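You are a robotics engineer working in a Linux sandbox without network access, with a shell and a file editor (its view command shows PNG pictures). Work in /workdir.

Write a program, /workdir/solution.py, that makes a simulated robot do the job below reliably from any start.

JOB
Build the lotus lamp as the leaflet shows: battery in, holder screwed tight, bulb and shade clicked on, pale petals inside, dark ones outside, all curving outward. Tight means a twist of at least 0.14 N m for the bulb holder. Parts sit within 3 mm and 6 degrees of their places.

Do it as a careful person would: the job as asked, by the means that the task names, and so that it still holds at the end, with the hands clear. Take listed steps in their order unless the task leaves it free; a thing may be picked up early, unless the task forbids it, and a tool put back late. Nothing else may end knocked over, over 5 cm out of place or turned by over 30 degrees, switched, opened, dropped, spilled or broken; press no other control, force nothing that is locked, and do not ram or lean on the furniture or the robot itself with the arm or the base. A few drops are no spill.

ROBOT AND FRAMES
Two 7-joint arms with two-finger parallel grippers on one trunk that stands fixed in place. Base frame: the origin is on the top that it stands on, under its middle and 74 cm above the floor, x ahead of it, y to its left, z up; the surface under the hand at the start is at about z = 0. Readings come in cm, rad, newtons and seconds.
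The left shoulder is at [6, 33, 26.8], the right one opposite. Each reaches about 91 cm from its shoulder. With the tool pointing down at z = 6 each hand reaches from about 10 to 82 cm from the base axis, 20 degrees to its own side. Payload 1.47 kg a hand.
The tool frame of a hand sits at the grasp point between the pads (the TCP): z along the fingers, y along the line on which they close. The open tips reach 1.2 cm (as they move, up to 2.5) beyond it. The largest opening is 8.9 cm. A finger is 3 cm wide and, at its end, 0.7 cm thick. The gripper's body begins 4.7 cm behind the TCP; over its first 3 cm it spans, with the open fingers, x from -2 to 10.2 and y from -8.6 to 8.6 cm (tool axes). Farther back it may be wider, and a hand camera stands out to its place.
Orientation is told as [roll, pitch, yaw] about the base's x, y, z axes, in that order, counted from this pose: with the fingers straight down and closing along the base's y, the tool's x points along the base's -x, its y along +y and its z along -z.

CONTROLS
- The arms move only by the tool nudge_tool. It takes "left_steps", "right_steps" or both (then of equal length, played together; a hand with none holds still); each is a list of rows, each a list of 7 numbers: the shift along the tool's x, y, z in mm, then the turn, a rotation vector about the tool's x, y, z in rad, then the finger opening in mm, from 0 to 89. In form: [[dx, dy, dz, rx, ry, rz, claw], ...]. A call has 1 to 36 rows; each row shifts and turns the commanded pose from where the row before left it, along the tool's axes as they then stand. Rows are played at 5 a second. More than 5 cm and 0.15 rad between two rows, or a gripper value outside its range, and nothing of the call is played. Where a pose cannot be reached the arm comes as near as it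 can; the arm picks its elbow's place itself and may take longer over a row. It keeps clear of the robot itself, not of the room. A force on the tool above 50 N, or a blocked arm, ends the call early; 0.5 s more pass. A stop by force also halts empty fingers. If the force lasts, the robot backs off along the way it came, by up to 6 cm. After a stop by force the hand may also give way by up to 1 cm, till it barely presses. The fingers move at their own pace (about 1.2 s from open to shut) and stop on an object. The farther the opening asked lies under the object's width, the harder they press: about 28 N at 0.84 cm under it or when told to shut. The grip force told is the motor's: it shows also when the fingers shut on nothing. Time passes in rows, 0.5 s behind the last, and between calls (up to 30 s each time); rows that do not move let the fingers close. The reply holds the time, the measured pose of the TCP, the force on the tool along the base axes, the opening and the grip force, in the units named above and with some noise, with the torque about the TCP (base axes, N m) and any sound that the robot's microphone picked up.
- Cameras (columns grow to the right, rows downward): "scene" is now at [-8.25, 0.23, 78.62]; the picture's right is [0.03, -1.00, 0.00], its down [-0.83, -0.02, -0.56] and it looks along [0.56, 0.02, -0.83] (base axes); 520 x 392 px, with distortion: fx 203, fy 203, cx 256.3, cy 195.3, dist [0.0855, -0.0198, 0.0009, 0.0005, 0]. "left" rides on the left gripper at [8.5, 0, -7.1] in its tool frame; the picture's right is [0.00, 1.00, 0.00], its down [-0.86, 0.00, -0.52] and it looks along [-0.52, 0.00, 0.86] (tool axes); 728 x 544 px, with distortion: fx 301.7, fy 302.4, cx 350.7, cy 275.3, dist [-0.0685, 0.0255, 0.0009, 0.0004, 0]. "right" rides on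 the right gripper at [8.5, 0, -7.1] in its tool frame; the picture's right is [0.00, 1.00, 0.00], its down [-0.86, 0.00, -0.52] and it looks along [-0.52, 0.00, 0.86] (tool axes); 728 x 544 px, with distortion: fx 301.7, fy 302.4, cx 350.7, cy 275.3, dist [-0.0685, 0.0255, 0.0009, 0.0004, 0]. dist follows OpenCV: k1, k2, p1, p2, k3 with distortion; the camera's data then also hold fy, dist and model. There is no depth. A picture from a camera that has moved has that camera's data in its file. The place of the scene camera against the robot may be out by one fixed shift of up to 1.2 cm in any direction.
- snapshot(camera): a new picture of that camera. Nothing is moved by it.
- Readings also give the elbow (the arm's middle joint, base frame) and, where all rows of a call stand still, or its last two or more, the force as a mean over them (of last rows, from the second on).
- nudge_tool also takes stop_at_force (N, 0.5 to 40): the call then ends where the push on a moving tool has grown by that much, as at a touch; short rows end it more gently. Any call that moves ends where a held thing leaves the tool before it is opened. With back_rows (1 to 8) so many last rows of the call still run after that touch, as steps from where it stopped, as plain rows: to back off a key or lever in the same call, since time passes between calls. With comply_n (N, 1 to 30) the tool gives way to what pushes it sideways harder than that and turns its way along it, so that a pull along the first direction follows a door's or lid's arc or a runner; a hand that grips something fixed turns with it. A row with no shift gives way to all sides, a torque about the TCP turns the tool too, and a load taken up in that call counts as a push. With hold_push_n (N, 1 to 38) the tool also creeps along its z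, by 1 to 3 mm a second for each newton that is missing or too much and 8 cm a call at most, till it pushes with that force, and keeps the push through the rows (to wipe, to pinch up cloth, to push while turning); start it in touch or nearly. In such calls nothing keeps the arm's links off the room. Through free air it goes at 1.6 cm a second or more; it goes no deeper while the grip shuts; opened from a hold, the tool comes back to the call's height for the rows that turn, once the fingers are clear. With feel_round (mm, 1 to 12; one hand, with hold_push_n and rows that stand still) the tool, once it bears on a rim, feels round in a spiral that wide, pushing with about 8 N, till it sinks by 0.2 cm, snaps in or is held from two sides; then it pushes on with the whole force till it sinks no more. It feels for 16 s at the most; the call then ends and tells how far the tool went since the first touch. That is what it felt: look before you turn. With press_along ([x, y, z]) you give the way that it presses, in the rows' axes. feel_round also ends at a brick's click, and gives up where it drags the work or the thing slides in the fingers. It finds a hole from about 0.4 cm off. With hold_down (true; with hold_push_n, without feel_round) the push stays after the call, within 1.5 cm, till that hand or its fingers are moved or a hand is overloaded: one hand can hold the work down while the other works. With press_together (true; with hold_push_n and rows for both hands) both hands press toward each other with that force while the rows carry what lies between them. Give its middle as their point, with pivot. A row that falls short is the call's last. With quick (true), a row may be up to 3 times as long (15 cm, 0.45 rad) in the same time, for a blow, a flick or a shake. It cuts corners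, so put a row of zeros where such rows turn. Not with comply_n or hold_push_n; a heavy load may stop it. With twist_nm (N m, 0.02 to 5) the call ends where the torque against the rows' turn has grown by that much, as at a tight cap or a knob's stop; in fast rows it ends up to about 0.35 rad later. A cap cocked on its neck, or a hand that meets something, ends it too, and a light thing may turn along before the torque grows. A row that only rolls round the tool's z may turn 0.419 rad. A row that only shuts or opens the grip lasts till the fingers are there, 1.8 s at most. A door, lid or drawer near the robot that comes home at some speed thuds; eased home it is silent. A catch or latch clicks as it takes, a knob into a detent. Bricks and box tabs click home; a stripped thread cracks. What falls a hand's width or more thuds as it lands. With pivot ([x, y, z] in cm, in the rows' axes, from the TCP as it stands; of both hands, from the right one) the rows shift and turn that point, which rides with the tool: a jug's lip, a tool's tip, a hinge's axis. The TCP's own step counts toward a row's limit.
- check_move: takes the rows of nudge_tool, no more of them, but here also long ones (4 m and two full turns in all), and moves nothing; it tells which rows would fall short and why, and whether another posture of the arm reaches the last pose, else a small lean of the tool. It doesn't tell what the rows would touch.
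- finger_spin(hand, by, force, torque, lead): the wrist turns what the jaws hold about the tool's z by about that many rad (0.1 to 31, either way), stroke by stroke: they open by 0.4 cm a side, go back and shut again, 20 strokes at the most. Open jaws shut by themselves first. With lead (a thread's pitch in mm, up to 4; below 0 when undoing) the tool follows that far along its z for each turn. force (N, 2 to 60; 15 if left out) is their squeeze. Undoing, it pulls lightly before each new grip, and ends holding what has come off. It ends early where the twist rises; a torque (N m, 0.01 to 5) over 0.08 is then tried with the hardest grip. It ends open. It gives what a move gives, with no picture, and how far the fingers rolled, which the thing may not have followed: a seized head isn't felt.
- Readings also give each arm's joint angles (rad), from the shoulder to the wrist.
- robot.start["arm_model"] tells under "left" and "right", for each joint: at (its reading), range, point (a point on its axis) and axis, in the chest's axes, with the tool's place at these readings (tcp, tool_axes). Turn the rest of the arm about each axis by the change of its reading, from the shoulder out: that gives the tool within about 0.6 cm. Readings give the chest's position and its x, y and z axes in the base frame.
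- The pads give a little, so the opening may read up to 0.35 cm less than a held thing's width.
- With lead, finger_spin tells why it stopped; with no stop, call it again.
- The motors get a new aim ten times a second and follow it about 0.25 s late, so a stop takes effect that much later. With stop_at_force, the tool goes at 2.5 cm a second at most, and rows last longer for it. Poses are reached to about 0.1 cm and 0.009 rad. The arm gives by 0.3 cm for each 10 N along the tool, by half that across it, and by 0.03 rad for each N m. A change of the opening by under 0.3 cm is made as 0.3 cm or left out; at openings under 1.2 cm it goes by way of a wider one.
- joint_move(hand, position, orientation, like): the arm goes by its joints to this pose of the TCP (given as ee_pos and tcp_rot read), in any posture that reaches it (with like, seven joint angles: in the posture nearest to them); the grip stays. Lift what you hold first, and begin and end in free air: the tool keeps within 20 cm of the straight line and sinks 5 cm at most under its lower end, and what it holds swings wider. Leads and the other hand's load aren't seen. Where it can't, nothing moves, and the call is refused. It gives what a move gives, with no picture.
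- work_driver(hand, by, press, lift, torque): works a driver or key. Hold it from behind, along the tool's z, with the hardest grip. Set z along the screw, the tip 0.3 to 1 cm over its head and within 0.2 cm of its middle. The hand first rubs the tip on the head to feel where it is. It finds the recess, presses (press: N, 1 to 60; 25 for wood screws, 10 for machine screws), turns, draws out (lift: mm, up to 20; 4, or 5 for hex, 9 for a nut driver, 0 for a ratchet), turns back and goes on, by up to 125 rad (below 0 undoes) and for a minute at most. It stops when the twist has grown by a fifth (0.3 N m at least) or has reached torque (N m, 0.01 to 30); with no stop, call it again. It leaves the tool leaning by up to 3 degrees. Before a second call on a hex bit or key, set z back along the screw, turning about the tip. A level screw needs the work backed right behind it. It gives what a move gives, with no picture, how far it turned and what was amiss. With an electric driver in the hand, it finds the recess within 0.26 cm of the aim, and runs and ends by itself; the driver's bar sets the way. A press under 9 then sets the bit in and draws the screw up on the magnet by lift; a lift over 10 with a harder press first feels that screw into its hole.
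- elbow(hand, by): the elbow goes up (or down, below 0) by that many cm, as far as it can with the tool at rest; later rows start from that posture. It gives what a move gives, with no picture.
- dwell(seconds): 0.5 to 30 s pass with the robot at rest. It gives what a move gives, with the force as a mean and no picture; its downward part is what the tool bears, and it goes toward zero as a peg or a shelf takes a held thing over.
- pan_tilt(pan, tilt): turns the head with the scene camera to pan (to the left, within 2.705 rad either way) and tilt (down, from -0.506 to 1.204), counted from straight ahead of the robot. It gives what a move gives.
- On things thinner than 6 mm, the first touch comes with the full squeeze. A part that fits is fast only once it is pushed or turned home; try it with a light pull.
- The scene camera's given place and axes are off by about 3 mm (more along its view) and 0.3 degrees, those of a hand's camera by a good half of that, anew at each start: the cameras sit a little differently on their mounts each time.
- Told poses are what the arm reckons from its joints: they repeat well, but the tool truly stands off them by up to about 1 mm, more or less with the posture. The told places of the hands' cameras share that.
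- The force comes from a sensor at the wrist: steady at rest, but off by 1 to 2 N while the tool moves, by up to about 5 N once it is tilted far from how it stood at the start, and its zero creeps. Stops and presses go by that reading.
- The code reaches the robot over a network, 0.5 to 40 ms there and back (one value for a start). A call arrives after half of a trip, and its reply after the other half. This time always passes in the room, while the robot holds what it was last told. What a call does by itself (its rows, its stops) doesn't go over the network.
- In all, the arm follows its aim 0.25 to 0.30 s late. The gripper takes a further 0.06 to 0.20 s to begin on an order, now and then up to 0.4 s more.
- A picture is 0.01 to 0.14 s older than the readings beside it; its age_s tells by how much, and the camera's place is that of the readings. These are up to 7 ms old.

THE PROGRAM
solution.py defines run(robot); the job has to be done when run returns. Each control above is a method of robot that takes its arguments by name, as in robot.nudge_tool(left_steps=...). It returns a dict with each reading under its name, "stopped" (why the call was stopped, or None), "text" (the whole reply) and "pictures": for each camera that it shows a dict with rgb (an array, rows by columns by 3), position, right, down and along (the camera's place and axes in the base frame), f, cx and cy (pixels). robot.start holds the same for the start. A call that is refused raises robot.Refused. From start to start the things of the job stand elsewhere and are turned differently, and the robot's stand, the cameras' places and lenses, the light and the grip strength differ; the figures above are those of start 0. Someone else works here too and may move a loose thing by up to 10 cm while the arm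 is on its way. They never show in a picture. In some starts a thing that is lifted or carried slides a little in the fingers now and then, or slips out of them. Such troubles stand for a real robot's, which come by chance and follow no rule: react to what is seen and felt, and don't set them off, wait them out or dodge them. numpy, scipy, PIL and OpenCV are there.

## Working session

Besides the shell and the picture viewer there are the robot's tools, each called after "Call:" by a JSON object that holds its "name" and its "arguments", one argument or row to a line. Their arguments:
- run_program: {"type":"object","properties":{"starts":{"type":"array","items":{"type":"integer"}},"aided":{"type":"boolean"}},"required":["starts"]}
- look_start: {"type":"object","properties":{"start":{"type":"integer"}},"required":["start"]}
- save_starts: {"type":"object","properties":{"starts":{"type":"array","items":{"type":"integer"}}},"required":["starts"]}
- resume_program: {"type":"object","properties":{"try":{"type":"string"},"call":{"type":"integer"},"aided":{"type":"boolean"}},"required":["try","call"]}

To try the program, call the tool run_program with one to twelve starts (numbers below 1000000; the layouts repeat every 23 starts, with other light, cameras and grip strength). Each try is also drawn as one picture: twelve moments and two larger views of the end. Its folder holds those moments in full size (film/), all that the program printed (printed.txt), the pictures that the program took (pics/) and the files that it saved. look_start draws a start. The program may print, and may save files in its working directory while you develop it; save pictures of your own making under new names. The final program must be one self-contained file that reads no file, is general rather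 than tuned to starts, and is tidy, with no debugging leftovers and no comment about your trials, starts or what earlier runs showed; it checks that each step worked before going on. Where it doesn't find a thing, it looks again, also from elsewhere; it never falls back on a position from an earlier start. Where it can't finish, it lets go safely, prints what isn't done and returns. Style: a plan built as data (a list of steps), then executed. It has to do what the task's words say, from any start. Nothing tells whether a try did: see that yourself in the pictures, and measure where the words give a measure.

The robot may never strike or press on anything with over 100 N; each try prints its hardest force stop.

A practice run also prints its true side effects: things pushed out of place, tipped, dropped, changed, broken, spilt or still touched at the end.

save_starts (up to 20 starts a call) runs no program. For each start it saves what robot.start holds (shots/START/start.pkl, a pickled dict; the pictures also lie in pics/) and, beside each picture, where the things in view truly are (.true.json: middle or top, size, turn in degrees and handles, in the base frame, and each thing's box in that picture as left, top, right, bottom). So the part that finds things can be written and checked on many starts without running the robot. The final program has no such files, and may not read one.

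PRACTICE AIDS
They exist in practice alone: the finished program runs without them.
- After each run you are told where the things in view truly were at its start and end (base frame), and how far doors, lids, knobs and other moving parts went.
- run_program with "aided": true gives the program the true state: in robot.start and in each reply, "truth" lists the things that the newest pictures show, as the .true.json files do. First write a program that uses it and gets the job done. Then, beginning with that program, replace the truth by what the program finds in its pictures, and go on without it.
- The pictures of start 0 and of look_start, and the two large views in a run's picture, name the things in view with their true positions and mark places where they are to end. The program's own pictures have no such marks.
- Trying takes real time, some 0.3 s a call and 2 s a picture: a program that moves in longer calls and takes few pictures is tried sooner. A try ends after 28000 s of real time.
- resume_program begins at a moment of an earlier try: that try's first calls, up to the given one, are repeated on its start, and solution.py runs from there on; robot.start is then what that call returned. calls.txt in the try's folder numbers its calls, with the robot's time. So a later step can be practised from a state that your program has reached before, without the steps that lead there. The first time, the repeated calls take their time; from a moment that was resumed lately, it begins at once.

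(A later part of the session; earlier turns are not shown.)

```bash
cd /workdir; ls; wc -l src/*.py; cat mk.sh; cat dev/log.py; cat dev/devlib.py | head -80
```

```text
__pycache__
dev
mk.sh
mont.py
pics
runs
shots
solution.py
src
start0
tr.py
v
   116 src/00_head.py
   432 src/10_arms.py
   119 src/20_shapes.py
   202 src/30_views.py
   128 src/35_base.py
   173 src/40_kinds.py
   347 src/45_find.py
   161 src/50_bench.py
   343 src/60_hands.py
   278 src/70_plan.py
  2299 total
#!/bin/bash
cd /workdir; cat "$@" > solution.py; python3 -m py_compile solution.py

# ---- logging of the program's own findings (development only)
import os
SPY = None
def terr(thing, pose=None):
    pose = np.eye(4) if pose is None else pose
    T = pose @ thing.pose; mid = carry(T, thing.kind.shape.middle)
    c = [t for t in SPY.truth or [] if t['name'][:4] == thing.kind.name[:4]]
    if not c: return ''
    t = min(c, key=lambda t: np.linalg.norm(mid - t['centre']))
    return f'err{mid - t["centre"]} dtilt{np.degrees(np.arccos(np.clip(T[2,2],-1,1))) - t.get("tilt", 0):.0f}' + (f' dyaw{(np.degrees(np.arctan2(T[1,0],T[0,0])) - t["yaw"] + 180) % 360 - 180:.0f}' if thing.kind.is_petal else '')
def dump(tag, **k):
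    with open('things.pk', 'ab') as f: pickle.dump(dict(k, tag=tag, n=SPY.n), f)
def wrap(cls, name, before=None, after=None):
    f = getattr(cls, name)
    def g(*a, **k):
        if before: before(*a, **k)
        r = f(*a, **k)
        if after: after(r, *a, **k)
        return r
    setattr(cls, name, g)
def rv(T): return np.degrees(unspin(T[:3, :3])).round(0)
def pack(t): return t and (t.kind.name, t.pose, t.support)
def _step(s, st):
    global BUILDER
    BUILDER = s
    print(f'RES ==== {st.title} t{s.body.reply["clock"]} n{SPY.n} cpu{time.process_time():.0f}')
    save_state()
def save_state():
    s = BUILDER; b = s.bench
    with open('states.pk', 'ab') as f: pickle.dump(dict(n=SPY.n, base=b.base, board=b.board, loose=[pack(t) for t in b.loose], done={k.title: pack(t) for k, t in s.done.items()}, fresh=b.fresh,
        arms={a.name: (a.mount, a.offset, a.target, a.opening, pack(a.held), a.grasp and a.grasp.__dict__) for a in b.arms}), f)
wrap(Builder, 'carry_out', _step)
wrap(Builder, 'bring', lambda *a: (print(f'RES bring n{SPY.n}'), save_state()))
wrap(Builder, 'recover', lambda *a: save_state())
wrap(Builder, 'recover', lambda s, t, a: print(f'RES !!!! {type(t).__name__} {t}', '' if isinstance(t, Trouble) else 'RES EXC ' + ''.join(traceback.format_exception(t))))
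wrap(Fetcher, 'pick', lambda s, arm, th, g, path: print(f'RES pick {arm.name} {th.kind.name} {th.middle} w{g.width:.1f}/{g.opening:.1f} at{inverse(g.hold)[:3,3]} tilt{np.arccos(-g.pose[2,2]):.2f} m{g.merit:.2f} end{g.by_end}'))
wrap(Fetcher, 'put_down', lambda s, arm: print('RES put_down'))
wrap(Fetcher, 'hand_over', lambda s, arm: print('RES hand_over'))
wrap(Fetcher, 'show', lambda s, arm, *a: print('RES show', a))
wrap(Builder, 'tighten', None, lambda r, s, arm: print('RES tighten', r))
wrap(Bench, 'look_for_base', lambda s: print('RES look_for_base'))
wrap(Arm, 'feel_round', lambda s: print('RES feel_round'))
wrap(Builder, 'take_back', lambda s, *a: print('RES take_back', a[3:]))
wrap(Fetcher, 'upside_down', None, lambda r, *a: print('RES upside_down', r))
wrap(Arm, 'bear', None, lambda r, s, g, *a, **k: print(f'RES   bear {(s.pose - g)[:3, 3]} F{s.force}'))
def _stocked(r, s, views, centre, span, margin):
    print(f'RES stock {centre} {[sum(t.kind is k for t in s.loose) for k in KINDS]} cpu{time.process_time():.0f} mem{resource.getrusage(0).ru_maxrss//1024}')
    dump('stock', base=s.base, loose=[(t.kind.name, t.pose, t.support) for t in s.loose], views=[v.n for v in views if v], centre=centre, span=span)
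    if not os.path.exists('found.pk'): pickle.dump((s.base, [(t.kind.name, t.pose, t.support) for t in s.loose]), open('found.pk', 'wb'))
wrap(Bench, 'take_stock', None, _stocked)
def _located(r, s):
    print('RES base', s.base[:3, 3], rv(s.base), [a.offset for a in s.arms])
    pickle.dump((s.base, {a.name: (a.mount, a.offset) for a in s.arms}), open('cal.pk', 'wb'))
wrap(Bench, 'locate', None, _located)
_fb = Bench.follow_base
def _follow(s, view):
    b = s.base; r = _fb(s, view); print('RES base moved', (s.base - b)[:3, 3], rv(inverse(b) @ s.base), 'same' * (b is s.base)); return r
Bench.follow_base = _follow
_settle = settle
def settle(thing, views, *a, **k):
    r = _settle(thing, views, *a, **k)
    who = sys._getframe(1).f_code.co_name
    if who not in ('confirm', 'standing_petals', '<listcomp>', '<genexpr>'):
        print(f'RES   {who} s{r.support:.2f} fill{filled(r, views[-1:])[1]:.2f} d{r.middle - thing.middle} r{rv(inverse(thing.pose) @ r.pose)} {terr(r)}')
        dump(who, kind=thing.kind.name, before=thing.pose, after=r.pose, views=[v.n for v in views])
    return r
_fih = fit_in_hand
def fit_in_hand(thing, views, play):
    r = _fih(thing, views, play); fr = sys._getframe(1)
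    while fr.f_code.co_name[0] == '<': fr = fr.f_back
    arm = fr.f_locals['self']
    print(f'RES   {fr.f_back.f_code.co_name}.{fr.f_code.co_name} {len(views)}v s{r.support:.2f} foot{(r.pose - thing.pose)[:3,3]} r{rv(r.pose @ inverse(thing.pose))} {terr(r, arm.pose)}')
    dump('hand', kind=thing.kind.name, before=thing.pose, after=r.pose, views=[v.n for v in views], tool=arm.pose, play=play, arm=arm.name)
    return r
wrap(Arm, 'feel', None, lambda r, s, *a, **k: print(f'RES   feel short{r:.2f} F{s.force}'))
wrap(Builder, 'touch', None, lambda r, s, *a, **k: print(f'RES   touch height{r:.2f} snaps{s.body.snaps}'))
wrap(Builder, 'lower', None, lambda r, s, arm, st, seat: print(f'RES   lowered {(inverse(s.bench.base @ seat) @ arm.pose @ arm.held.pose)[:3,3]} F{arm.force} w{arm.width}'))
_sq = Fetcher.squeeze
def _squeeze(arm, kind, width):
    r = _sq(arm, kind, width); print(f'RES   squeeze {r} w{arm.width}/{width:.2f} g{arm.grip_force}'); return r
Fetcher.squeeze = staticmethod(_squeeze)
_run = run
START = int(os.getcwd().split('start')[-1])
RESUME = None
def load_state(b, run, n):
    f = open(f'/workdir/runs/{run}/states.pk', 'rb')
    while True:
        s = pickle.load(f)
        if s['n'] == n: break
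    KD = {k.name: k for k in KINDS}; un = lambda t: t and Thing(KD[t[0]], t[1], t[2]); bench = b.bench
    bench.board = s.get('board', s['base'])
    bench.base, bench.loose, bench.fresh, bench.surveyed = s['base'], [un(t) for t in s['loose']], s['fresh'], True
    b.done = {st: un(s['done'][st.title]) for st in PLAN if st.title in s['done']}; bench.fitted = list(b.done.values())
    for a in bench.arms:
        a.mount, a.offset, a.target, a.opening, held, g = s['arms'][a.name]; a.held, a.grasp = un(held), g and Grasp(**g)
    bench.update(); SPY.n = n
    return b
def run(robot):
    global SPY, PLAN
    SPY = robot = Spy(robot)
    PLAN = subset(PLAN)
    if RESUME:
        init = Builder.__init__
        def loaded(s, r): init(s, r); load_state(s, *RESUME)
        Builder.__init__ = loaded; Bench.locate = lambda s: None
        survey = Bench.survey
        def skip(s): Bench.survey = survey
        Bench.survey = skip
    try: _run(robot)
    except Exception: print('RES EXC', traceback.format_exc())
    print(f'RES end cpu{time.process_time():.0f} mem{resource.getrusage(0).ru_maxrss//1024}')
    sys.stdout = robot.out
    L = open('log.txt').read().split('\n')
    print(sum('====' in l for l in L), 'steps', sum('!!!!' in l for l in L), 'troubles', 'EXC' * any('RES EXC' in l for l in L), L[-3][:60], L[-2])
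def subset(P): return P

# ======== development aids (not part of the final program)
import sys, time, pickle, warnings, traceback, resource
warnings.filterwarnings('ignore')
np.set_printoptions(precision=2, suppress=True, linewidth=170)
class Spy:
    """Logs every call to log.txt."""
    def __init__(s, robot):
        s.r = robot; s.start = robot.start; s.Refused = robot.Refused; s.n = 0; s.truth = None; s.last = robot.start
        s.out = sys.stdout; sys.stdout = open('log.txt', 'w', buffering=1)
    def __getattr__(s, name):
        f = getattr(s.r, name)
        def g(**k):
            s.n += 1
            try: r = f(**k)
            except s.Refused as e:
                print(f'#{s.n} {name} REFUSED {e}', {a: np.round(b, 3).tolist() if isinstance(b, list) else b for a, b in k.items()} if name == 'joint_move' else '', s.last[k['hand'] + '_joint angles'] if 'hand' in k else ''); s.n -= 1; raise
            s.truth = r.get('truth')
            if name == 'snapshot': print(f'#{s.n} snap {k["camera"]} cpu{time.process_time():.0f}'); return r
            if 'clock' not in r: return r
            hs = [h for h in ('left', 'right') if h + '_steps' in k or k.get('hand') == h]
            opt = {a: b for a, b in k.items() if not a.endswith('_steps') and a not in ('hand', 'position', 'orientation', 'like')}
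            extra = [l for l in r['text'].split('\n') if not l.startswith(('left_', 'right_', 'chest', 'head', 'clock', 'left joints', 'right joints', 'truth'))]
            print(f'#{s.n} t{r["clock"]} {name[:5]}', *[f'{h[0].upper()} {r[h+"_ee_pos"]} {r[h+"_tcp_rot"]} F{r[h+"_wrist_force"]} w{r[h+"_gripper_width"]} g{r[h+"_gripper_force"]}' + (f' q{np.round(r[h+"_joint angles"],1)}' if name=='joint_move' else f' T{r[h+"_wrist_torque"][2]}') for h in hs], opt or '', ' | '.join(extra)[:330])
            s.last = r
            return r
        return g
_look = Arm.look
def _saved_look(self):
    v = _look(self); r = self.body.robot
    meta = {k: x for k, x in v.__dict__.items() if k not in ('rgb', 'free', 'framed')}
    meta.update(n=r.n, cam=self.name, tool=self.pose, width=self.width, truth=r.truth, png=cv2.imencode('.png', v.free)[1])
    v.n = r.n
    with open('views.pk', 'ab') as f: pickle.dump(meta, f)
    return v
Arm.look = _saved_look
```

```bash
cd /workdir; cat src/60_hands.py
```

```text
# ---------------------------------------------------------------------------- getting a part in hand

class Fetcher:
    """Gets parts off the table and into the grasp that they are fitted with."""

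    def __init__(self, bench, lamp):
        self.bench, self.lamp = bench, lamp           # lamp: all the parts, fitted, in the frame of its base
        self.failures, self.misses = [], []           # grasps that have failed, and arms that didn't get to the place

    def laden(self):
        return next((arm for arm in self.bench.arms if arm.held), None)

    def fetch(self, home):
        """Returns the arm that holds a part by its end, of the kind that belongs in this place."""
        kind, arm = home.kind, self.laden()
        if arm and arm.held.kind is not kind:
            self.put_down(arm)
            arm = None
        if not arm:
            self.make_way(home)
            arm = self.pick_one(home)
        if not arm.grasp.by_end:
            arm = self.hand_over(arm)
        if kind is BATTERY_KIND and self.upside_down(arm):
            arm.held = turned_over(arm.held)
            arm.grasp = Grasp(arm.grasp.pose, arm.held.pose, kind.width, False)
            arm = self.hand_over(arm)
        return arm

    def upside_down(self, arm):
        """Whether the battery's print shows that it is held by its foot."""
        sign = print_upright(arm.look(), arm.pose @ arm.held.pose)
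        for angle in (np.pi / 2, 0, np.pi):
            if abs(sign) < 0.05:
                sign += print_upright(self.show(arm, [angle])[-1], arm.pose @ arm.held.pose)
        return sign < -0.03

    def show(self, arm, angles=(0, np.pi, 0.5, -0.5, 2.6, -2.6)):
        """Holds the part up, turned by one of the angles, and inspects it."""
        arm.other.rest()
        spot = self.bench.board @ shift(0, 12 * arm.side, 20)
        arm.choose([[spot @ turn(EZ, arm.side * angle) @ inverse(arm.held.pose)] for angle in angles])
        return self.inspect(arm)

    @staticmethod
    def inspect(arm):
        """Has both cameras see how the part sits in the hand; returns the views."""
        middle, views = carry(arm.pose, arm.held.middle), [arm.look()]
        for x, y in ((0, 19), (9, 16), (-9, 16)):
            if len(views) < 2:
                view = arm.other.watch(middle + (x, -y * arm.side, 9), middle, (0, np.pi))
                views += [view] if view else []
        arm.measure(views)
        return views

    def hemmed_in(self, thing, kinds):
        """Whether the thing will lose its good grasps when the parts of these kinds are fitted."""
        def best(points):
            return max([grasp.merit for grasp in rank_grasps(thing, points, self.bench.floor)], default=-9)

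        if self.bench.from_lamp(thing) > 25:
            return False
        fixtures = self.bench.fixtures()
        later = best(np.concatenate([fixtures] + [carry(self.bench.base, part.points) for part in self.lamp if part.kind in kinds]))
        return later < 1 and later < best(fixtures) - 0.2

    def make_way(self, home):
        """Sets aside the loose parts of other kinds that lie where a part is to be fitted, or would be hemmed in."""
        column = cKDTree(home.points[:, :2])
        for thing in list(self.bench.loose):
            if thing.kind is not home.kind and thing in self.bench.loose:
                high = thing.points[thing.points[:, 2] > 4.2, :2]
                if column.query(high)[0].min(initial=9) < 0.5 or self.hemmed_in(thing, KINDS[:KINDS.index(thing.kind)]):
                    choice = self.choose([thing])
                    if choice:
                        self.put_down(self.pick(*choice))

    def pick_one(self, home):
        """Picks up the handiest part for this place; if there is none, it sets aside or drags what it can, to make one."""
        bench, kind = self.bench, home.kind

        def uncovered(group):
            return [thing for thing in group if not covering(thing, bench.loose)]

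        def promising(group):
            return [thing for thing in uncovered(group)
                    if sum(cdist([pose[:3, 3]], thing.points).min() < 3.5 for pose in self.failures) < 3]

        for _ in range(4):
            things = [thing for thing in bench.loose if thing.kind is kind]
            if not things:
                raise Missing(f'no {kind.name} is to be seen')
            covers = [cover for thing in things for cover in covering(thing, bench.loose)]
            covers += [upper for cover in covers for upper in covering(cover, bench.loose)]
            neighbours = [other for other in bench.loose for thing in things
                          if other is not thing and cKDTree(thing.points).query(other.points)[0].min() < 2]
            for group, place in ((promising(things), home), (promising(covers), None), (promising(neighbours), None),
                                 (promising(things), None), (None, None), (things, home), (covers + things, None)):
                choice = group and self.choose(group, place)
                if choice and place:
                    return self.pick(*choice)
                if choice:
                    self.put_down(self.pick(*choice), across=choice[1] in things)
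                if choice or group is None and any(self.drag(thing) for thing in uncovered(things + covers)):
                    break
            else:
                break
        raise Missing(f'no {kind.name} can be grasped')

    def choose(self, things, home=None):
        """The best arm, thing, grasp and path, to fit the thing at its home or just to move it; None if there is none.

        Things near the lamp go first, before it grows over them.
        """
        bench, scored, fitting = self.bench, [], dict.fromkeys(self.bench.arms, 0.0)
        for arm in bench.arms if home else ():
            ends = [home.pose @ place @ end for place in (shift(), shift(0, 3, 6.5)) for end in home.kind.end_grasps()]
            fitting[arm] = arm.postures(ends)[1].min(1).reshape(2, -1).max(0).min() + 6 * self.misses.count(arm)
        urgent = {thing: len(things) > 1 and self.hemmed_in(thing, KINDS[:KINDS.index(thing.kind) + 1]) for thing in things}
        for rank, thing in enumerate(sorted(urgent, key=lambda thing: (not urgent[thing], bench.from_lamp(thing)))):
            ranked = rank_grasps(thing, bench.solids(thing), bench.floor)
            cover = sum(overlap(thing, other)[0] for other in covering(thing, bench.loose))
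            for arm in bench.arms:
                grasps = [grasp for grasp in ranked if arm.may_reach(grasp.pose) and arm.side * thing.middle[1] > -22]
                grasps = [grasp for grasp in grasps[:30] + grasps[30::max(1, len(grasps) // 60)]
                          if not home or leads_on(thing.kind, grasp)]
                strains = arm.postures([grasp.pose for grasp in grasps])[1].min(1) if grasps else []
                for grasp, strain in zip(grasps, strains):
                    misses = sum(apart(grasp.pose, pose)[0] < 1.5 for pose in self.failures)
                    cost = 0.4 * (strain + fitting[arm if grasp.by_end else arm.other]) + 0.6 * misses + 6 * cover
                    cost += 0.05 * rank - 1.5 * urgent[thing] - 0.01 * min(arm.side * thing.middle[1], 10)
                    scored += [(grasp.merit - cost, arm, thing, grasp)] if np.isfinite(cost) else []
            scored.sort(key=lambda entry: -entry[0])
            if scored and scored[0][0] > 1.2:
                choice = self.first_in_reach(scored)
                if choice:
                    return choice
                scored = []
        return self.first_in_reach(scored)

    def first_in_reach(self, scored):
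        for _, arm, thing, grasp in scored[:6] + scored[6:80:5]:
            arm.other.rest()
            for path in self.approaches(grasp):
                if arm.way(path[0], path[1:]) is not None:
                    return arm, thing, grasp, path
        return None

    def approaches(self, grasp):
        """Paths into the grasp that begin where the open hand is clear of everything.

        The first is straight; the second leans, which spares the elbow when the part is near or far.
        """
        solids, centre = self.bench.solids(), shift(*grasp.pose[:3, 3])
        solids = solids[(solids[:, 2] > 5) & (np.linalg.norm(solids - grasp.pose[:3, 3], axis=1) < 35)]
        for lean in [0] + [0.35] * int(centre[0, 3] < 36) + [-0.35] * int(centre[0, 3] > 56):
            poses = [centre @ turn(EY, lean) @ inverse(centre) @ grasp.pose @ shift(z=-back) for back in (11, 14, 17)]
            clear = (pose for pose in poses if box_gaps(hand_boxes(FULL_OPEN), carry(inverse(pose), solids)).min(initial=9) > 1.5)
            yield [next(clear, poses[-1]), grasp.pose @ shift(z=-4.5), grasp.pose]

    def pick(self, arm, thing, grasp, path):
        """Takes the thing, looking at it twice on the way down, and lifts it."""
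        bench, hold, views = self.bench, grasp.hold, []
        arm.travel(path, FULL_OPEN)
        for reaches in ((12, 8, 5, 3, 2, 2), (7, 5, 3, 2, 2)):
            if views:
                arm.grip(grasp.opening)
                self.approach(arm, thing.pose @ inverse(hold) @ shift(z=-4.5), thing)
            view = arm.look()
            views.append(bench.before(view, thing))
            seen = settle(thing, views, reaches, (0.4, 0.1))
            full = filled(seen, views[-1:])[1] > (0.5 if thing.kind.is_petal else 0.35)
            if seen.support < 0.3 or not full or np.linalg.norm(seen.middle - thing.middle) > 1.3:
                self.failures.append(grasp.pose)
                raise Changed(f'the {thing.kind.name} is not where it was', thing.middle)
            thing.pose = foremost([seen, settle(turned_over(seen), views, (14, 10, 7, 5, 3, 2, 2))], 0.07).pose
            if thing.pose is not seen.pose:
                raise Trouble(f'the {thing.kind.name} lies the other way round')
            if len(views) == 1 and not bench.fresh and bench.surprising(view, thing.middle):
                raise Changed(f'something has come to lie near the {thing.kind.name}', thing.middle)
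        goal = thing.pose @ inverse(hold)
        room = headroom(goal @ shift(z=tip_reach(grasp.width)), grasp.width, grasp.opening, bench.floor)
        goal = shift(z=np.clip(0.05 - room, 0, 0.3)) @ goal
        bench.fresh = False
        arm.slide(goal @ shift(z=-3.5), must=True)
        short = arm.feel(goal, 4)
        if short > 0.7 or not self.squeeze(arm, thing.kind, grasp.width):
            self.failures.append(grasp.pose)
            raise Changed(f'the {thing.kind.name} was missed', thing.middle)
        hold = inverse(arm.pose) @ thing.pose if short else hold
        bench.loose.remove(thing)
        bench.update()
        arm.held, arm.grasp = Thing(thing.kind, hold), grasp
        lifted = shift(z=3.5 if thing.pose[2, 2] > 0.8 else 2) @ arm.target
        if arm.slide(lifted, step=0.5, stop_at_force=12):
            arm.check()
            self.failures.append(grasp.pose)
            raise Changed(f'the {thing.kind.name} is stuck', bench.release(arm).middle)
        arm.slide(lifted @ shift(z=-3), shift(z=1) @ path[0])
        arm.check()
        return arm

    @staticmethod
    def approach(arm, goal, thing):
        if arm.ease(goal, 3):
            raise Changed(f'something is in the way to the {thing.kind.name}', thing.middle)

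    @staticmethod
    def squeeze(arm, kind, width):
        """Shuts the fingers on a part of this width, no harder than it bears; whether they hold it."""
        arm.grip(max(width - kind.squeeze, 0.15))
        if arm.grip_force < 6 and width > 1:
            arm.grip(arm.opening - 0.31)
        return arm.holds and -0.55 < arm.width - width < 0.45

    def hand_over(self, giver):
        """Passes the part to the other hand, which takes it by its end."""
        taker, kind = giver.other, giver.held.kind
        taker.rest()
        ends = self.hold_out(giver, list(second_grasps(kind, giver.grasp)))
        views = [giver.look()]
        if not giver.make_out(views):
            views = self.inspect(giver)
        goals = [giver.pose @ giver.held.pose @ end for end in ends]
        best = next((i for i, goal in enumerate(goals) if taker.travel([goal @ shift(z=-7), goal], kind.width + 1.6)), None)
        if best is None:
            raise Trouble(f'the {taker.name} hand finds no way to the {kind.name}')
        giver.measure(views + [taker.look()])
        part = giver.pose @ giver.held.pose
        goal = part @ ends[best]
        taker.slide(goal @ shift(z=-4.3), must=True)
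        if taker.feel(goal, 4, 0.6) > 1.0 or not self.squeeze(taker, kind, kind.width):
            raise Trouble(f'the {taker.name} hand missed the {kind.name}')
        giver.grip(giver.grasp.width + 1.5)
        taker.held, taker.grasp = Thing(kind, inverse(taker.pose) @ part), Grasp(goal, inverse(ends[best]), kind.width, True)
        giver.held = None
        giver.slide(giver.target @ shift(z=-3))
        giver.slide(giver.target @ shift(z=-5), opening=FULL_OPEN)
        taker.measure([giver.look(), taker.look()])
        giver.rest()
        return taker

    def hold_out(self, giver, ends):
        """Holds the part out to the other hand, and returns that hand's end grasps, the handiest first."""
        hold, kind = giver.held.pose, giver.held.kind
        if not ends:
            raise Awkward(f'the {kind.name} is not held so that it can be passed on')
        tips = hold @ kind.tips
        offer = inverse(aim(-tips[:3, 2], (-0.2, 0, 1), tips[:3, 3]))
        head_on = tips[2, 2] < -0.8
        options = list(itertools.product((12, 0) if head_on else (17, 12), (0.08, 0.25) if head_on else (0.55, 0.8), (0, 0.6, -0.6)))
        poses = [aim((0, -giver.side * np.cos(rise), np.sin(rise)), -EZ, carry(self.bench.board, (0, giver.side * y, 22)))
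                 @ turn(EZ, roll) @ offer for y, rise, roll in options]
        costs = giver.other.postures([pose @ hold @ end for pose in poses for end in ends])[1].min(1).reshape(len(poses), -1)
        costs += [0 if kind.is_petal else 8 * abs((hold @ end)[1, 1]) for end in ends]
        best = giver.choose([[pose] for pose in poses], costs.min(1) + [abs(roll) - 0.1 * y for y, _, roll in options], 8)
        if best is None:
            raise Awkward(f'the hands find no place to pass the {kind.name}')
        return [ends[i] for i in np.argsort(costs[best])[:4]]

    def drag(self, thing):
        """Drags a part to a handier spot, with the shut fingertips pressing on it; whether there was a way."""
        bench, arm, solids = self.bench, self.bench.arm_for(thing.middle), self.bench.solids(thing)
        moves = [length * heading(angle) for length in (2.5, 5) for angle in np.arange(0, 6.2, np.pi / 6)]
        move = max(moves, key=lambda move: self.prospect(arm, thing, move))
        spot = carry(thing.pose, thing.kind.shape.section(0.35)[:3, 3]) if thing.kind.is_petal else thing.middle
        spot[2] = thing.points[cdist([spot[:2]], thing.points[:, :2])[0] < 1, 2].max(initial=spot[2])
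        solids, paths, costs = solids[np.linalg.norm(solids - spot, axis=1) < 25], [], []
        for yaw, lean in itertools.product(np.arange(0, 6.2, np.pi / 6), (0, 0.45, -0.45)):
            pose = tool_pose(spot, yaw=yaw) @ turn(EX, lean) @ shift(z=-tip_reach(0))
            path = [shift(z=8) @ pose, pose, shift(*move) @ pose]
            if min(box_gaps(hand_boxes(0), carry(inverse(stop), solids)).min(initial=9) for stop in path[1:]) > -0.1:
                paths.append(path)
                costs.append(2 * abs(lean) + arm.postures(path[1:])[1].min(1).max())
        arm.other.rest()
        best = arm.choose(paths, np.array(costs), 8, opening=0) if paths else None
        if best is None:
            return False
        above, pose, _ = paths[best]
        self.failures, bench.fresh = [], False
        arm.slide(shift(z=3) @ pose, must=True)
        arm.feel(shift(z=-0.8) @ pose, 3, 2)
        arm.slide(shift(*move) @ arm.target, step=0.25, stop_at_force=10, hold_push_n=4, press_along=(-pose[2, :3]).tolist())
        arm.target = arm.pose
        arm.slide(shift(z=2) @ arm.target, shift(*move) @ above, step=1.5)
        bench.search(thing.middle + move)
        return True

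    def prospect(self, arm, thing, move):
        """How good a grasp is to be had on the thing once it is dragged by this move, less for what it would run into."""
        bench, solids = self.bench, self.bench.solids(thing)
        swept = np.concatenate([thing.points + share * move for share in (0.25, 0.5, 0.75, 1)])
        gaps, nearest = cKDTree(solids[:, :2]).query(swept[:, :2], 3)
        blocked = ((gaps < 0.5) & (solids[nearest, 2] > swept[:, 2:] + 0.3)).any(1).mean()
        floor, across = bench.floor(swept), thing.pose[:3, 0]
        level = spin(np.cross(across, unit(across * (1, 1, 0))) * thing.kind.is_petal)
        moved = Thing(thing.kind, frame(level, thing.middle + move) @ shift(*-thing.middle) @ thing.pose)
        moved.pose[2, 3] -= (moved.points[:, 2] - bench.floor(moved.points)).min()
        grasps = rank_grasps(moved, solids, bench.floor)[:12]
        strains = arm.postures([grasp.pose for grasp in grasps])[1].min(1) if grasps else []
        merit = max([grasp.merit - 0.4 * strain for grasp, strain in zip(grasps, strains)] + [-1])
        return merit - 30 * (blocked + np.mean(floor < 0)) - 3 * np.mean(swept[:, 2] < floor - 0.3) + 0.05 * np.linalg.norm(move)

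    def put_down(self, arm, across=False):
        """Lays the part on a free spot of the board or of the table beside it; with across, where the other hand gets at it."""
        bench, thing = self.bench, arm.held
        level = frame(arm.grasp.pose[:3, :3])
        if arm.grasp.by_end:
            level = frame(FINGERS_DOWN) @ turn(EX, 0.8 * np.sign(thing.pose[1, 1]) * thing.kind.is_petal)
        fingers = lattice((-1.5, 1.5, 3), (-arm.width / 2 - 2, arm.width / 2 + 2, 9), (tip_reach(arm.width), 0, 1))
        taken = cKDTree(bench.solids()[:, :2])
        wanted = [other.points[:, :2] for other in bench.loose if not other.kind.is_petal]
        wanted = cKDTree(np.concatenate(wanted + [[bench.base[:2, 3]]]))
        spots = carry(bench.board, lattice((-10, 16, 14), (-40, 48, 45), (0, 0, 1)))
        spots[:, 2] = bench.floor(spots)
        goals, costs = [], []
        for yaw in np.arange(0, 6.2, np.pi / 6):
            pose = turn(EZ, yaw) @ level
            points = carry(pose, np.r_[thing.points[::4], fingers])
            origin = np.r_[carry(pose, thing.middle)[:2], points[:, 2].min()]
            placed = spots[:, None] + points - origin
            room = np.minimum(taken.query(placed[..., :2], distance_upper_bound=3)[0],
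                              wanted.query(placed[..., :2], distance_upper_bound=6)[0] - 2.5).min(1).clip(max=3)
            uneven = np.ptp(bench.floor(placed.reshape(-1, 3)).reshape(len(spots), -1), axis=1) > 0
            from_lamp = np.linalg.norm(spots - bench.base[:3, 3], axis=1)
            cost = 0.03 * np.linalg.norm(spots - arm.pose[:3, 3], axis=1) - 3 * room - 0.4 * from_lamp.clip(max=21)
            cost += 9 * uneven - 2 * spots[:, 2] + 0.5 * np.maximum(-arm.side * spots[:, 1] - 20, 0)
            cost += across * 0.5 * np.clip(arm.side * spots[:, 1] - 8, 0, 12)
            for i in np.argsort(cost)[:2]:
                goals.append(shift(*spots[i] - origin) @ pose)
                costs.append(cost[i])
        arm.other.rest()
        best = arm.choose([[shift(z=12) @ goal, goal] for goal in goals], np.array(costs), 12)
        if best is None:
            raise Trouble(f'there is no place to put the {thing.kind.name} down')
        arm.slide(shift(z=4) @ goals[best], must=True)
        if arm.feel(goals[best], 3) > 1.5:
            raise Changed(f'something is in the way of laying the {thing.kind.name} down', carry(goals[best], thing.middle))
        spot = bench.release(arm).middle
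        arm.slide(arm.target @ shift(z=-6), shift(z=6) @ arm.target @ shift(z=-6))
        bench.search(spot)
```

```bash
cd /workdir; cat src/70_plan.py
```

```text
# ---------------------------------------------------------------------------- the plan

@dataclass(eq=False)
class Step:
    """One part to fit. Heights are counted from its seat."""
    title: str
    kind: Kind
    seat: np.ndarray          # the part's pose when it is home, in the frame of the lamp's base
    rim: float                # the height at which it meets its place
    rest: float               # the height down to which it is lowered
    finish: str               # what is then done to it
    standoff: float = 0.0     # how far outside of its place it comes down, to pass the parts that are there


PLAN = [Step('battery in', BATTERY_KIND, shift(z=2.9), 2.3, 0.6, 'drop_in'),
        Step('holder screwed tight', HOLDER_KIND, shift(z=4.05), 2.3, 0.95, 'screw'),
        Step('bulb clicked on', BULB_KIND, shift(z=7.15), 0.8, 0.1, 'click'),
        Step('shade clicked on', SHADE_KIND, shift(z=7.0), 1.0, 0.1, 'click')]
PLAN += [Step(f'{kind.name} in socket {k + 1}', kind, SOCKETS[kind.shape][k] @ shift(z=-1.78), 1.78, 0.0, 'leave', standoff)
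         for kind, standoff in ((PALE_KIND, 0.0), (DARK_KIND, 2.0)) for k in (0, 2, 4, 6, 1, 3, 5, 7)]

ATTEMPTS = 12
TIGHT = 0.25                  # N m
PITCH = 0.2                   # of the holder's thread
LIGHT, FIRM = 3, 28           # N


class Builder:
    """Carries out the plan's steps and checks each."""

    def __init__(self, robot):
        self.body = Body(robot)
        self.bench = Bench(self.body)
        self.fetcher = Fetcher(self.bench, [Thing(step.kind, step.seat) for step in PLAN])
        self.done, self.setbacks = {}, 0              # setbacks: with the part that is in hand

    def carry_out(self, step):
        """Tries the step until it has worked; whether it has."""
        trouble, self.setbacks, self.fetcher.misses = None, 0, []
        for attempt in range(ATTEMPTS):
            try:
                if trouble:
                    self.recover(trouble, attempt)
                arm = self.fetcher.fetch(Thing(step.kind, self.bench.base @ step.seat))
                self.lower(arm, step, self.bring(arm, step))
                self.note_fitted(step, getattr(self, step.finish)(arm, step))
                return True
            except Exception as error:
                trouble = error
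                print(f'{step.title}: {trouble}')
        return False

    def note_fitted(self, step, thing):
        self.bench.loose.remove(thing)
        thing.pose = self.bench.base @ step.seat
        self.bench.fitted.append(thing)
        self.bench.update()
        self.done[step] = thing

    def stand_back(self):
        """Takes the hands back from what they are at, and returns the spots where a part was lost."""
        spots = []
        for arm in self.bench.arms:
            arm.target = arm.pose
            if arm.held and not arm.holds:
                arm.held = None
                spots.append(arm.pose[:3, 3])
        for arm in sorted(self.bench.arms, key=lambda arm: bool(arm.held)):
            if not arm.held and arm.holds:
                arm.grip(arm.width + 1.2)
            if arm.room(arm.joints[None])[0] < 1.5:
                arm.ease(arm.pose @ shift(z=-8))
        return spots

    def recover(self, trouble, attempt):
        """Gets the hands clear and finds out afresh what the trouble has put in doubt."""
        for spot in self.stand_back() + ([trouble.spot] if isinstance(trouble, Changed) else []):
            self.bench.search(spot)
        if isinstance(trouble, Missing):
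            self.bench.survey(30 + 3 * (attempt % 2), 2 * (attempt % 4) - 2)
        if isinstance(trouble, Misfit):
            self.bench.look_for_base()
        arm = self.fetcher.laden()
        self.setbacks = self.setbacks + 1 if arm else 0
        if arm and (isinstance(trouble, Awkward) or self.setbacks > 2):
            self.fetcher.put_down(arm)
            self.setbacks = 0
        elif arm and arm.grasp.by_end:
            self.fetcher.show(arm)

    def tool_over(self, arm, seat, height, standoff=0.0):
        return self.bench.base @ seat @ shift(0, standoff, height) @ inverse(arm.held.pose)

    def bring(self, arm, step):
        """Carries the part to just over its place; returns the seat, turned as suits the arm."""
        bench = self.bench
        seats = [step.seat @ turn(EZ, angle) for angle in ([0] if step.kind.is_petal else np.arange(0, 6.2, 0.5))]
        top = max([thing.points[:, 2].max() for thing in bench.fitted] + [6])
        heights = [top + 2 - step.seat[2, 3]] + [8, 5.5] * (step.standoff > 0)
        options = list(itertools.product(heights, seats))
        for least in (0.42, 0.25, 0.15):
            arm.other.rest()
            paths = [[self.tool_over(arm, seat, height, step.standoff), self.tool_over(arm, seat, 0)] for height, seat in options]
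            best = arm.choose(paths, [-0.2 * height for height, _ in options])
            if best is None:
                self.fetcher.misses.append(arm)
                raise Awkward(f'the {arm.name} hand finds no way to the lamp')
            seat, near = options[best][1], step.rim + 1.2
            if self.look_ahead(arm, least):
                arm.slide(self.tool_over(arm, seat, near, step.standoff), self.tool_over(arm, seat, near), step=2, must=True)
                if self.look_ahead(arm, least):
                    return seat
                arm.slide(self.tool_over(arm, seat, near, step.standoff), paths[best][0], step=2, must=True)
            self.fetcher.show(arm)
        raise Trouble(f'the {step.kind.name} keeps sliding in the fingers')

    def look_ahead(self, arm, least):
        """Looks at the part in hand and at the lamp below; whether the part sits as it did."""
        view, before = arm.look(), self.bench.base
        steady = arm.steady(view, least)
        self.bench.follow_base(view.behind([Thing(arm.held.kind, arm.pose @ arm.held.pose)]))
        if apart(before, self.bench.base)[0] > 1.5:
            raise Trouble('the lamp has moved')
        return steady

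    def lower(self, arm, step, seat):
        """Lets the part down into its place, feeling round for it if it lands on the rim."""
        def too_high():
            arm.check()
            return (inverse(self.bench.base @ seat) @ arm.pose @ arm.held.pose)[2, 3] > step.rest + 0.4

        arm.ease(self.tool_over(arm, seat, step.rim + 0.9))
        arm.slide(self.tool_over(arm, seat, step.rim + 0.5))
        arm.bear(self.tool_over(arm, seat, step.rest - 0.45), LIGHT)
        if too_high():
            arm.feel_round()
        if too_high():
            self.lift_out(arm, step, seat, 'does not go in')

    def lift_out(self, arm, step, seat, fault):
        """Gives up this attempt, with the part in hand and clear of the lamp."""
        arm.ease(shift(z=step.rim + 1.2) @ arm.target, 0.7)
        above = self.tool_over(arm, seat, step.rim + 1.2, step.standoff)
        arm.slide(above, shift(z=9) @ above, step=2)
        raise Misfit(f'the {step.kind.name} {fault}')

    def look_back(self, arm, thing):
        """Takes the open hand back from the part, and returns its view of it."""
        arm.ease(arm.target @ shift(z=-5))
        arm.slide(shift(z=4) @ arm.target, opening=FULL_OPEN)
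        view = arm.look()
        self.bench.follow_base(view.behind([thing]))
        return view

    def touch(self, arm, step, force):
        """Presses the part with the shut fingertips, and returns how far above its seat it then is."""
        top = self.bench.base @ step.seat @ shift(z=step.kind.shape.points[:, 2].max())
        on_top = aim(-EZ, arm.pose[:3, 0], top[:3, 3]) @ shift(z=-tip_reach(0))
        arm.slide(shift(z=step.rim + 1.2) @ on_top, step=1.5, must=True)
        arm.grip(0)
        arm.bear(shift(z=-0.8) @ on_top, force, straight=force > LIGHT)
        height = arm.pose[2, 3] - on_top[2, 3]
        arm.slide(shift(z=1) @ on_top, step=0.4)
        arm.slide(shift(z=step.rim + 3) @ on_top)
        arm.grip(step.kind.width + 2)
        return height

    def hand_on(self, arm, step, height):
        """The tool's pose, turned as it is now, in the end grasp on a round part that stands this high over its seat."""
        tips = self.bench.base @ step.seat @ shift(z=height) @ step.kind.tips
        return aim(-EZ, arm.pose[:3, 0], tips[:3, 3]) @ shift(z=-tip_reach(step.kind.width))

    def take_back(self, arm, step, thing, height, fault):
        """Takes a part that isn't fitted as it should be off its place again."""
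        if height > -0.5:
            thing.pose = self.bench.base @ step.seat @ shift(z=max(height, 0))
            arm.feel(self.hand_on(arm, step, max(height, 0)), 4)
            if step.kind is HOLDER_KIND:
                self.spin(arm, -30, 3 * TIGHT)
            if self.fetcher.squeeze(arm, step.kind, step.kind.width):
                self.bench.loose.remove(thing)
                arm.held = Thing(step.kind, inverse(step.kind.end_grasps()[0]))
                self.lift_out(arm, step, inverse(self.bench.base) @ self.hand_on(arm, step, 0) @ arm.held.pose, fault)
        raise Changed(f'the {step.kind.name} {fault}', thing.middle)

    def spin(self, arm, angle, torque):
        """Spins the holder on or off by about this angle; whether it was stopped by this torque."""
        reply = self.body.call('finger_spin', hand=arm.name, by=angle, force=25, torque=torque,
                               lead=10 * PITCH * np.sign(angle))
        arm.target, arm.opening = arm.pose, arm.width
        return 'torque asked' in str(reply['stopped'])

    def tighten(self, arm, stroke=2.4):
        """Turns the holder on by one stroke, the last of it in small steps; whether the wrist then feels it tight."""
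        arm.slide(arm.target @ turn(EZ, min(0, arm.roll_room() - stroke - 0.6)), turn_step=0.3, must=True)
        if not self.fetcher.squeeze(arm, HOLDER_KIND, HOLDER_KIND.width):
            arm.grip(7)
            return False
        idle = arm.torque[2]
        arm.slide(arm.target @ turn(EZ, stroke) @ shift(z=PITCH * stroke / (2 * np.pi)), turn_step=0.1, twist_nm=0.1)
        for _ in range(12):
            if 0.06 < arm.torque[2] - idle < TIGHT:
                arm.slide(arm.target @ turn(EZ, 0.05))
        tight = arm.torque[2] - idle >= TIGHT
        arm.grip(7)
        return tight

    def drop_in(self, arm, step):
        thing = self.bench.release(arm)
        self.look_back(arm, thing)
        height = self.touch(arm, step, LIGHT)
        if abs(height) > 0.3:
            self.take_back(arm, step, thing, height, 'is not at its height')
        return thing

    def screw(self, arm, step):
        thing = self.bench.release(arm)
        arm.grip(7)
        arm.ease(self.hand_on(arm, step, step.rest - 0.1))
        tight = self.spin(arm, 15.5, TIGHT) or any(self.tighten(arm) for _ in range(5))
        self.look_back(arm, thing)
        height = self.touch(arm, step, LIGHT)
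        if abs(height) > 0.3 or not tight:
            self.take_back(arm, step, thing, height, 'does not come tight at its height')
        return thing

    def click(self, arm, step):
        thing, snaps = self.bench.release(arm), self.body.snaps
        self.look_back(arm, thing)
        for _ in range(3):
            height = self.touch(arm, step, FIRM)
            if self.body.snaps > snaps:
                return thing
            if abs(height) > 0.4:
                break
        self.take_back(arm, step, thing, height, 'does not click')

    def leave(self, arm, step):
        thing = self.bench.release(arm)
        if not self.in_place(step, [self.look_back(arm, thing)]):
            raise Changed(f'the {step.kind.name} does not stand in its socket', thing.middle)
        return thing

    def in_place(self, step, views):
        home = Thing(step.kind, self.bench.base @ step.seat)
        seen = settle(home, views, (10, 6, 4, 2, 2), (0.2, 0.05))
        return seen.support > 0.25 and filled(seen, views)[1] > 0.5 and np.linalg.norm(seen.middle - home.middle) < 0.8

    def build(self):
        self.bench.locate()
        self.bench.survey()
        for step in PLAN:
            if not self.carry_out(step):
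                return

    def stand_down(self):
        """Leaves the hands empty and clear of the lamp."""
        for _ in range(3 * (self.bench.base is not None)):
            try:
                self.stand_back()
                if self.fetcher.laden():
                    self.fetcher.put_down(self.fetcher.laden())
                for arm in self.bench.arms:
                    arm.rest()
                return
            except Trouble as trouble:
                print(f'standing down: {trouble}')


def run(robot):
    builder = Builder(robot)
    try:
        builder.build()
    except Trouble as trouble:
        print(trouble)
    builder.stand_down()
    left = [step.title for step in PLAN if step not in builder.done]
    print(f'Not done: {", ".join(left)}.' if left else 'The lamp is built.')
```

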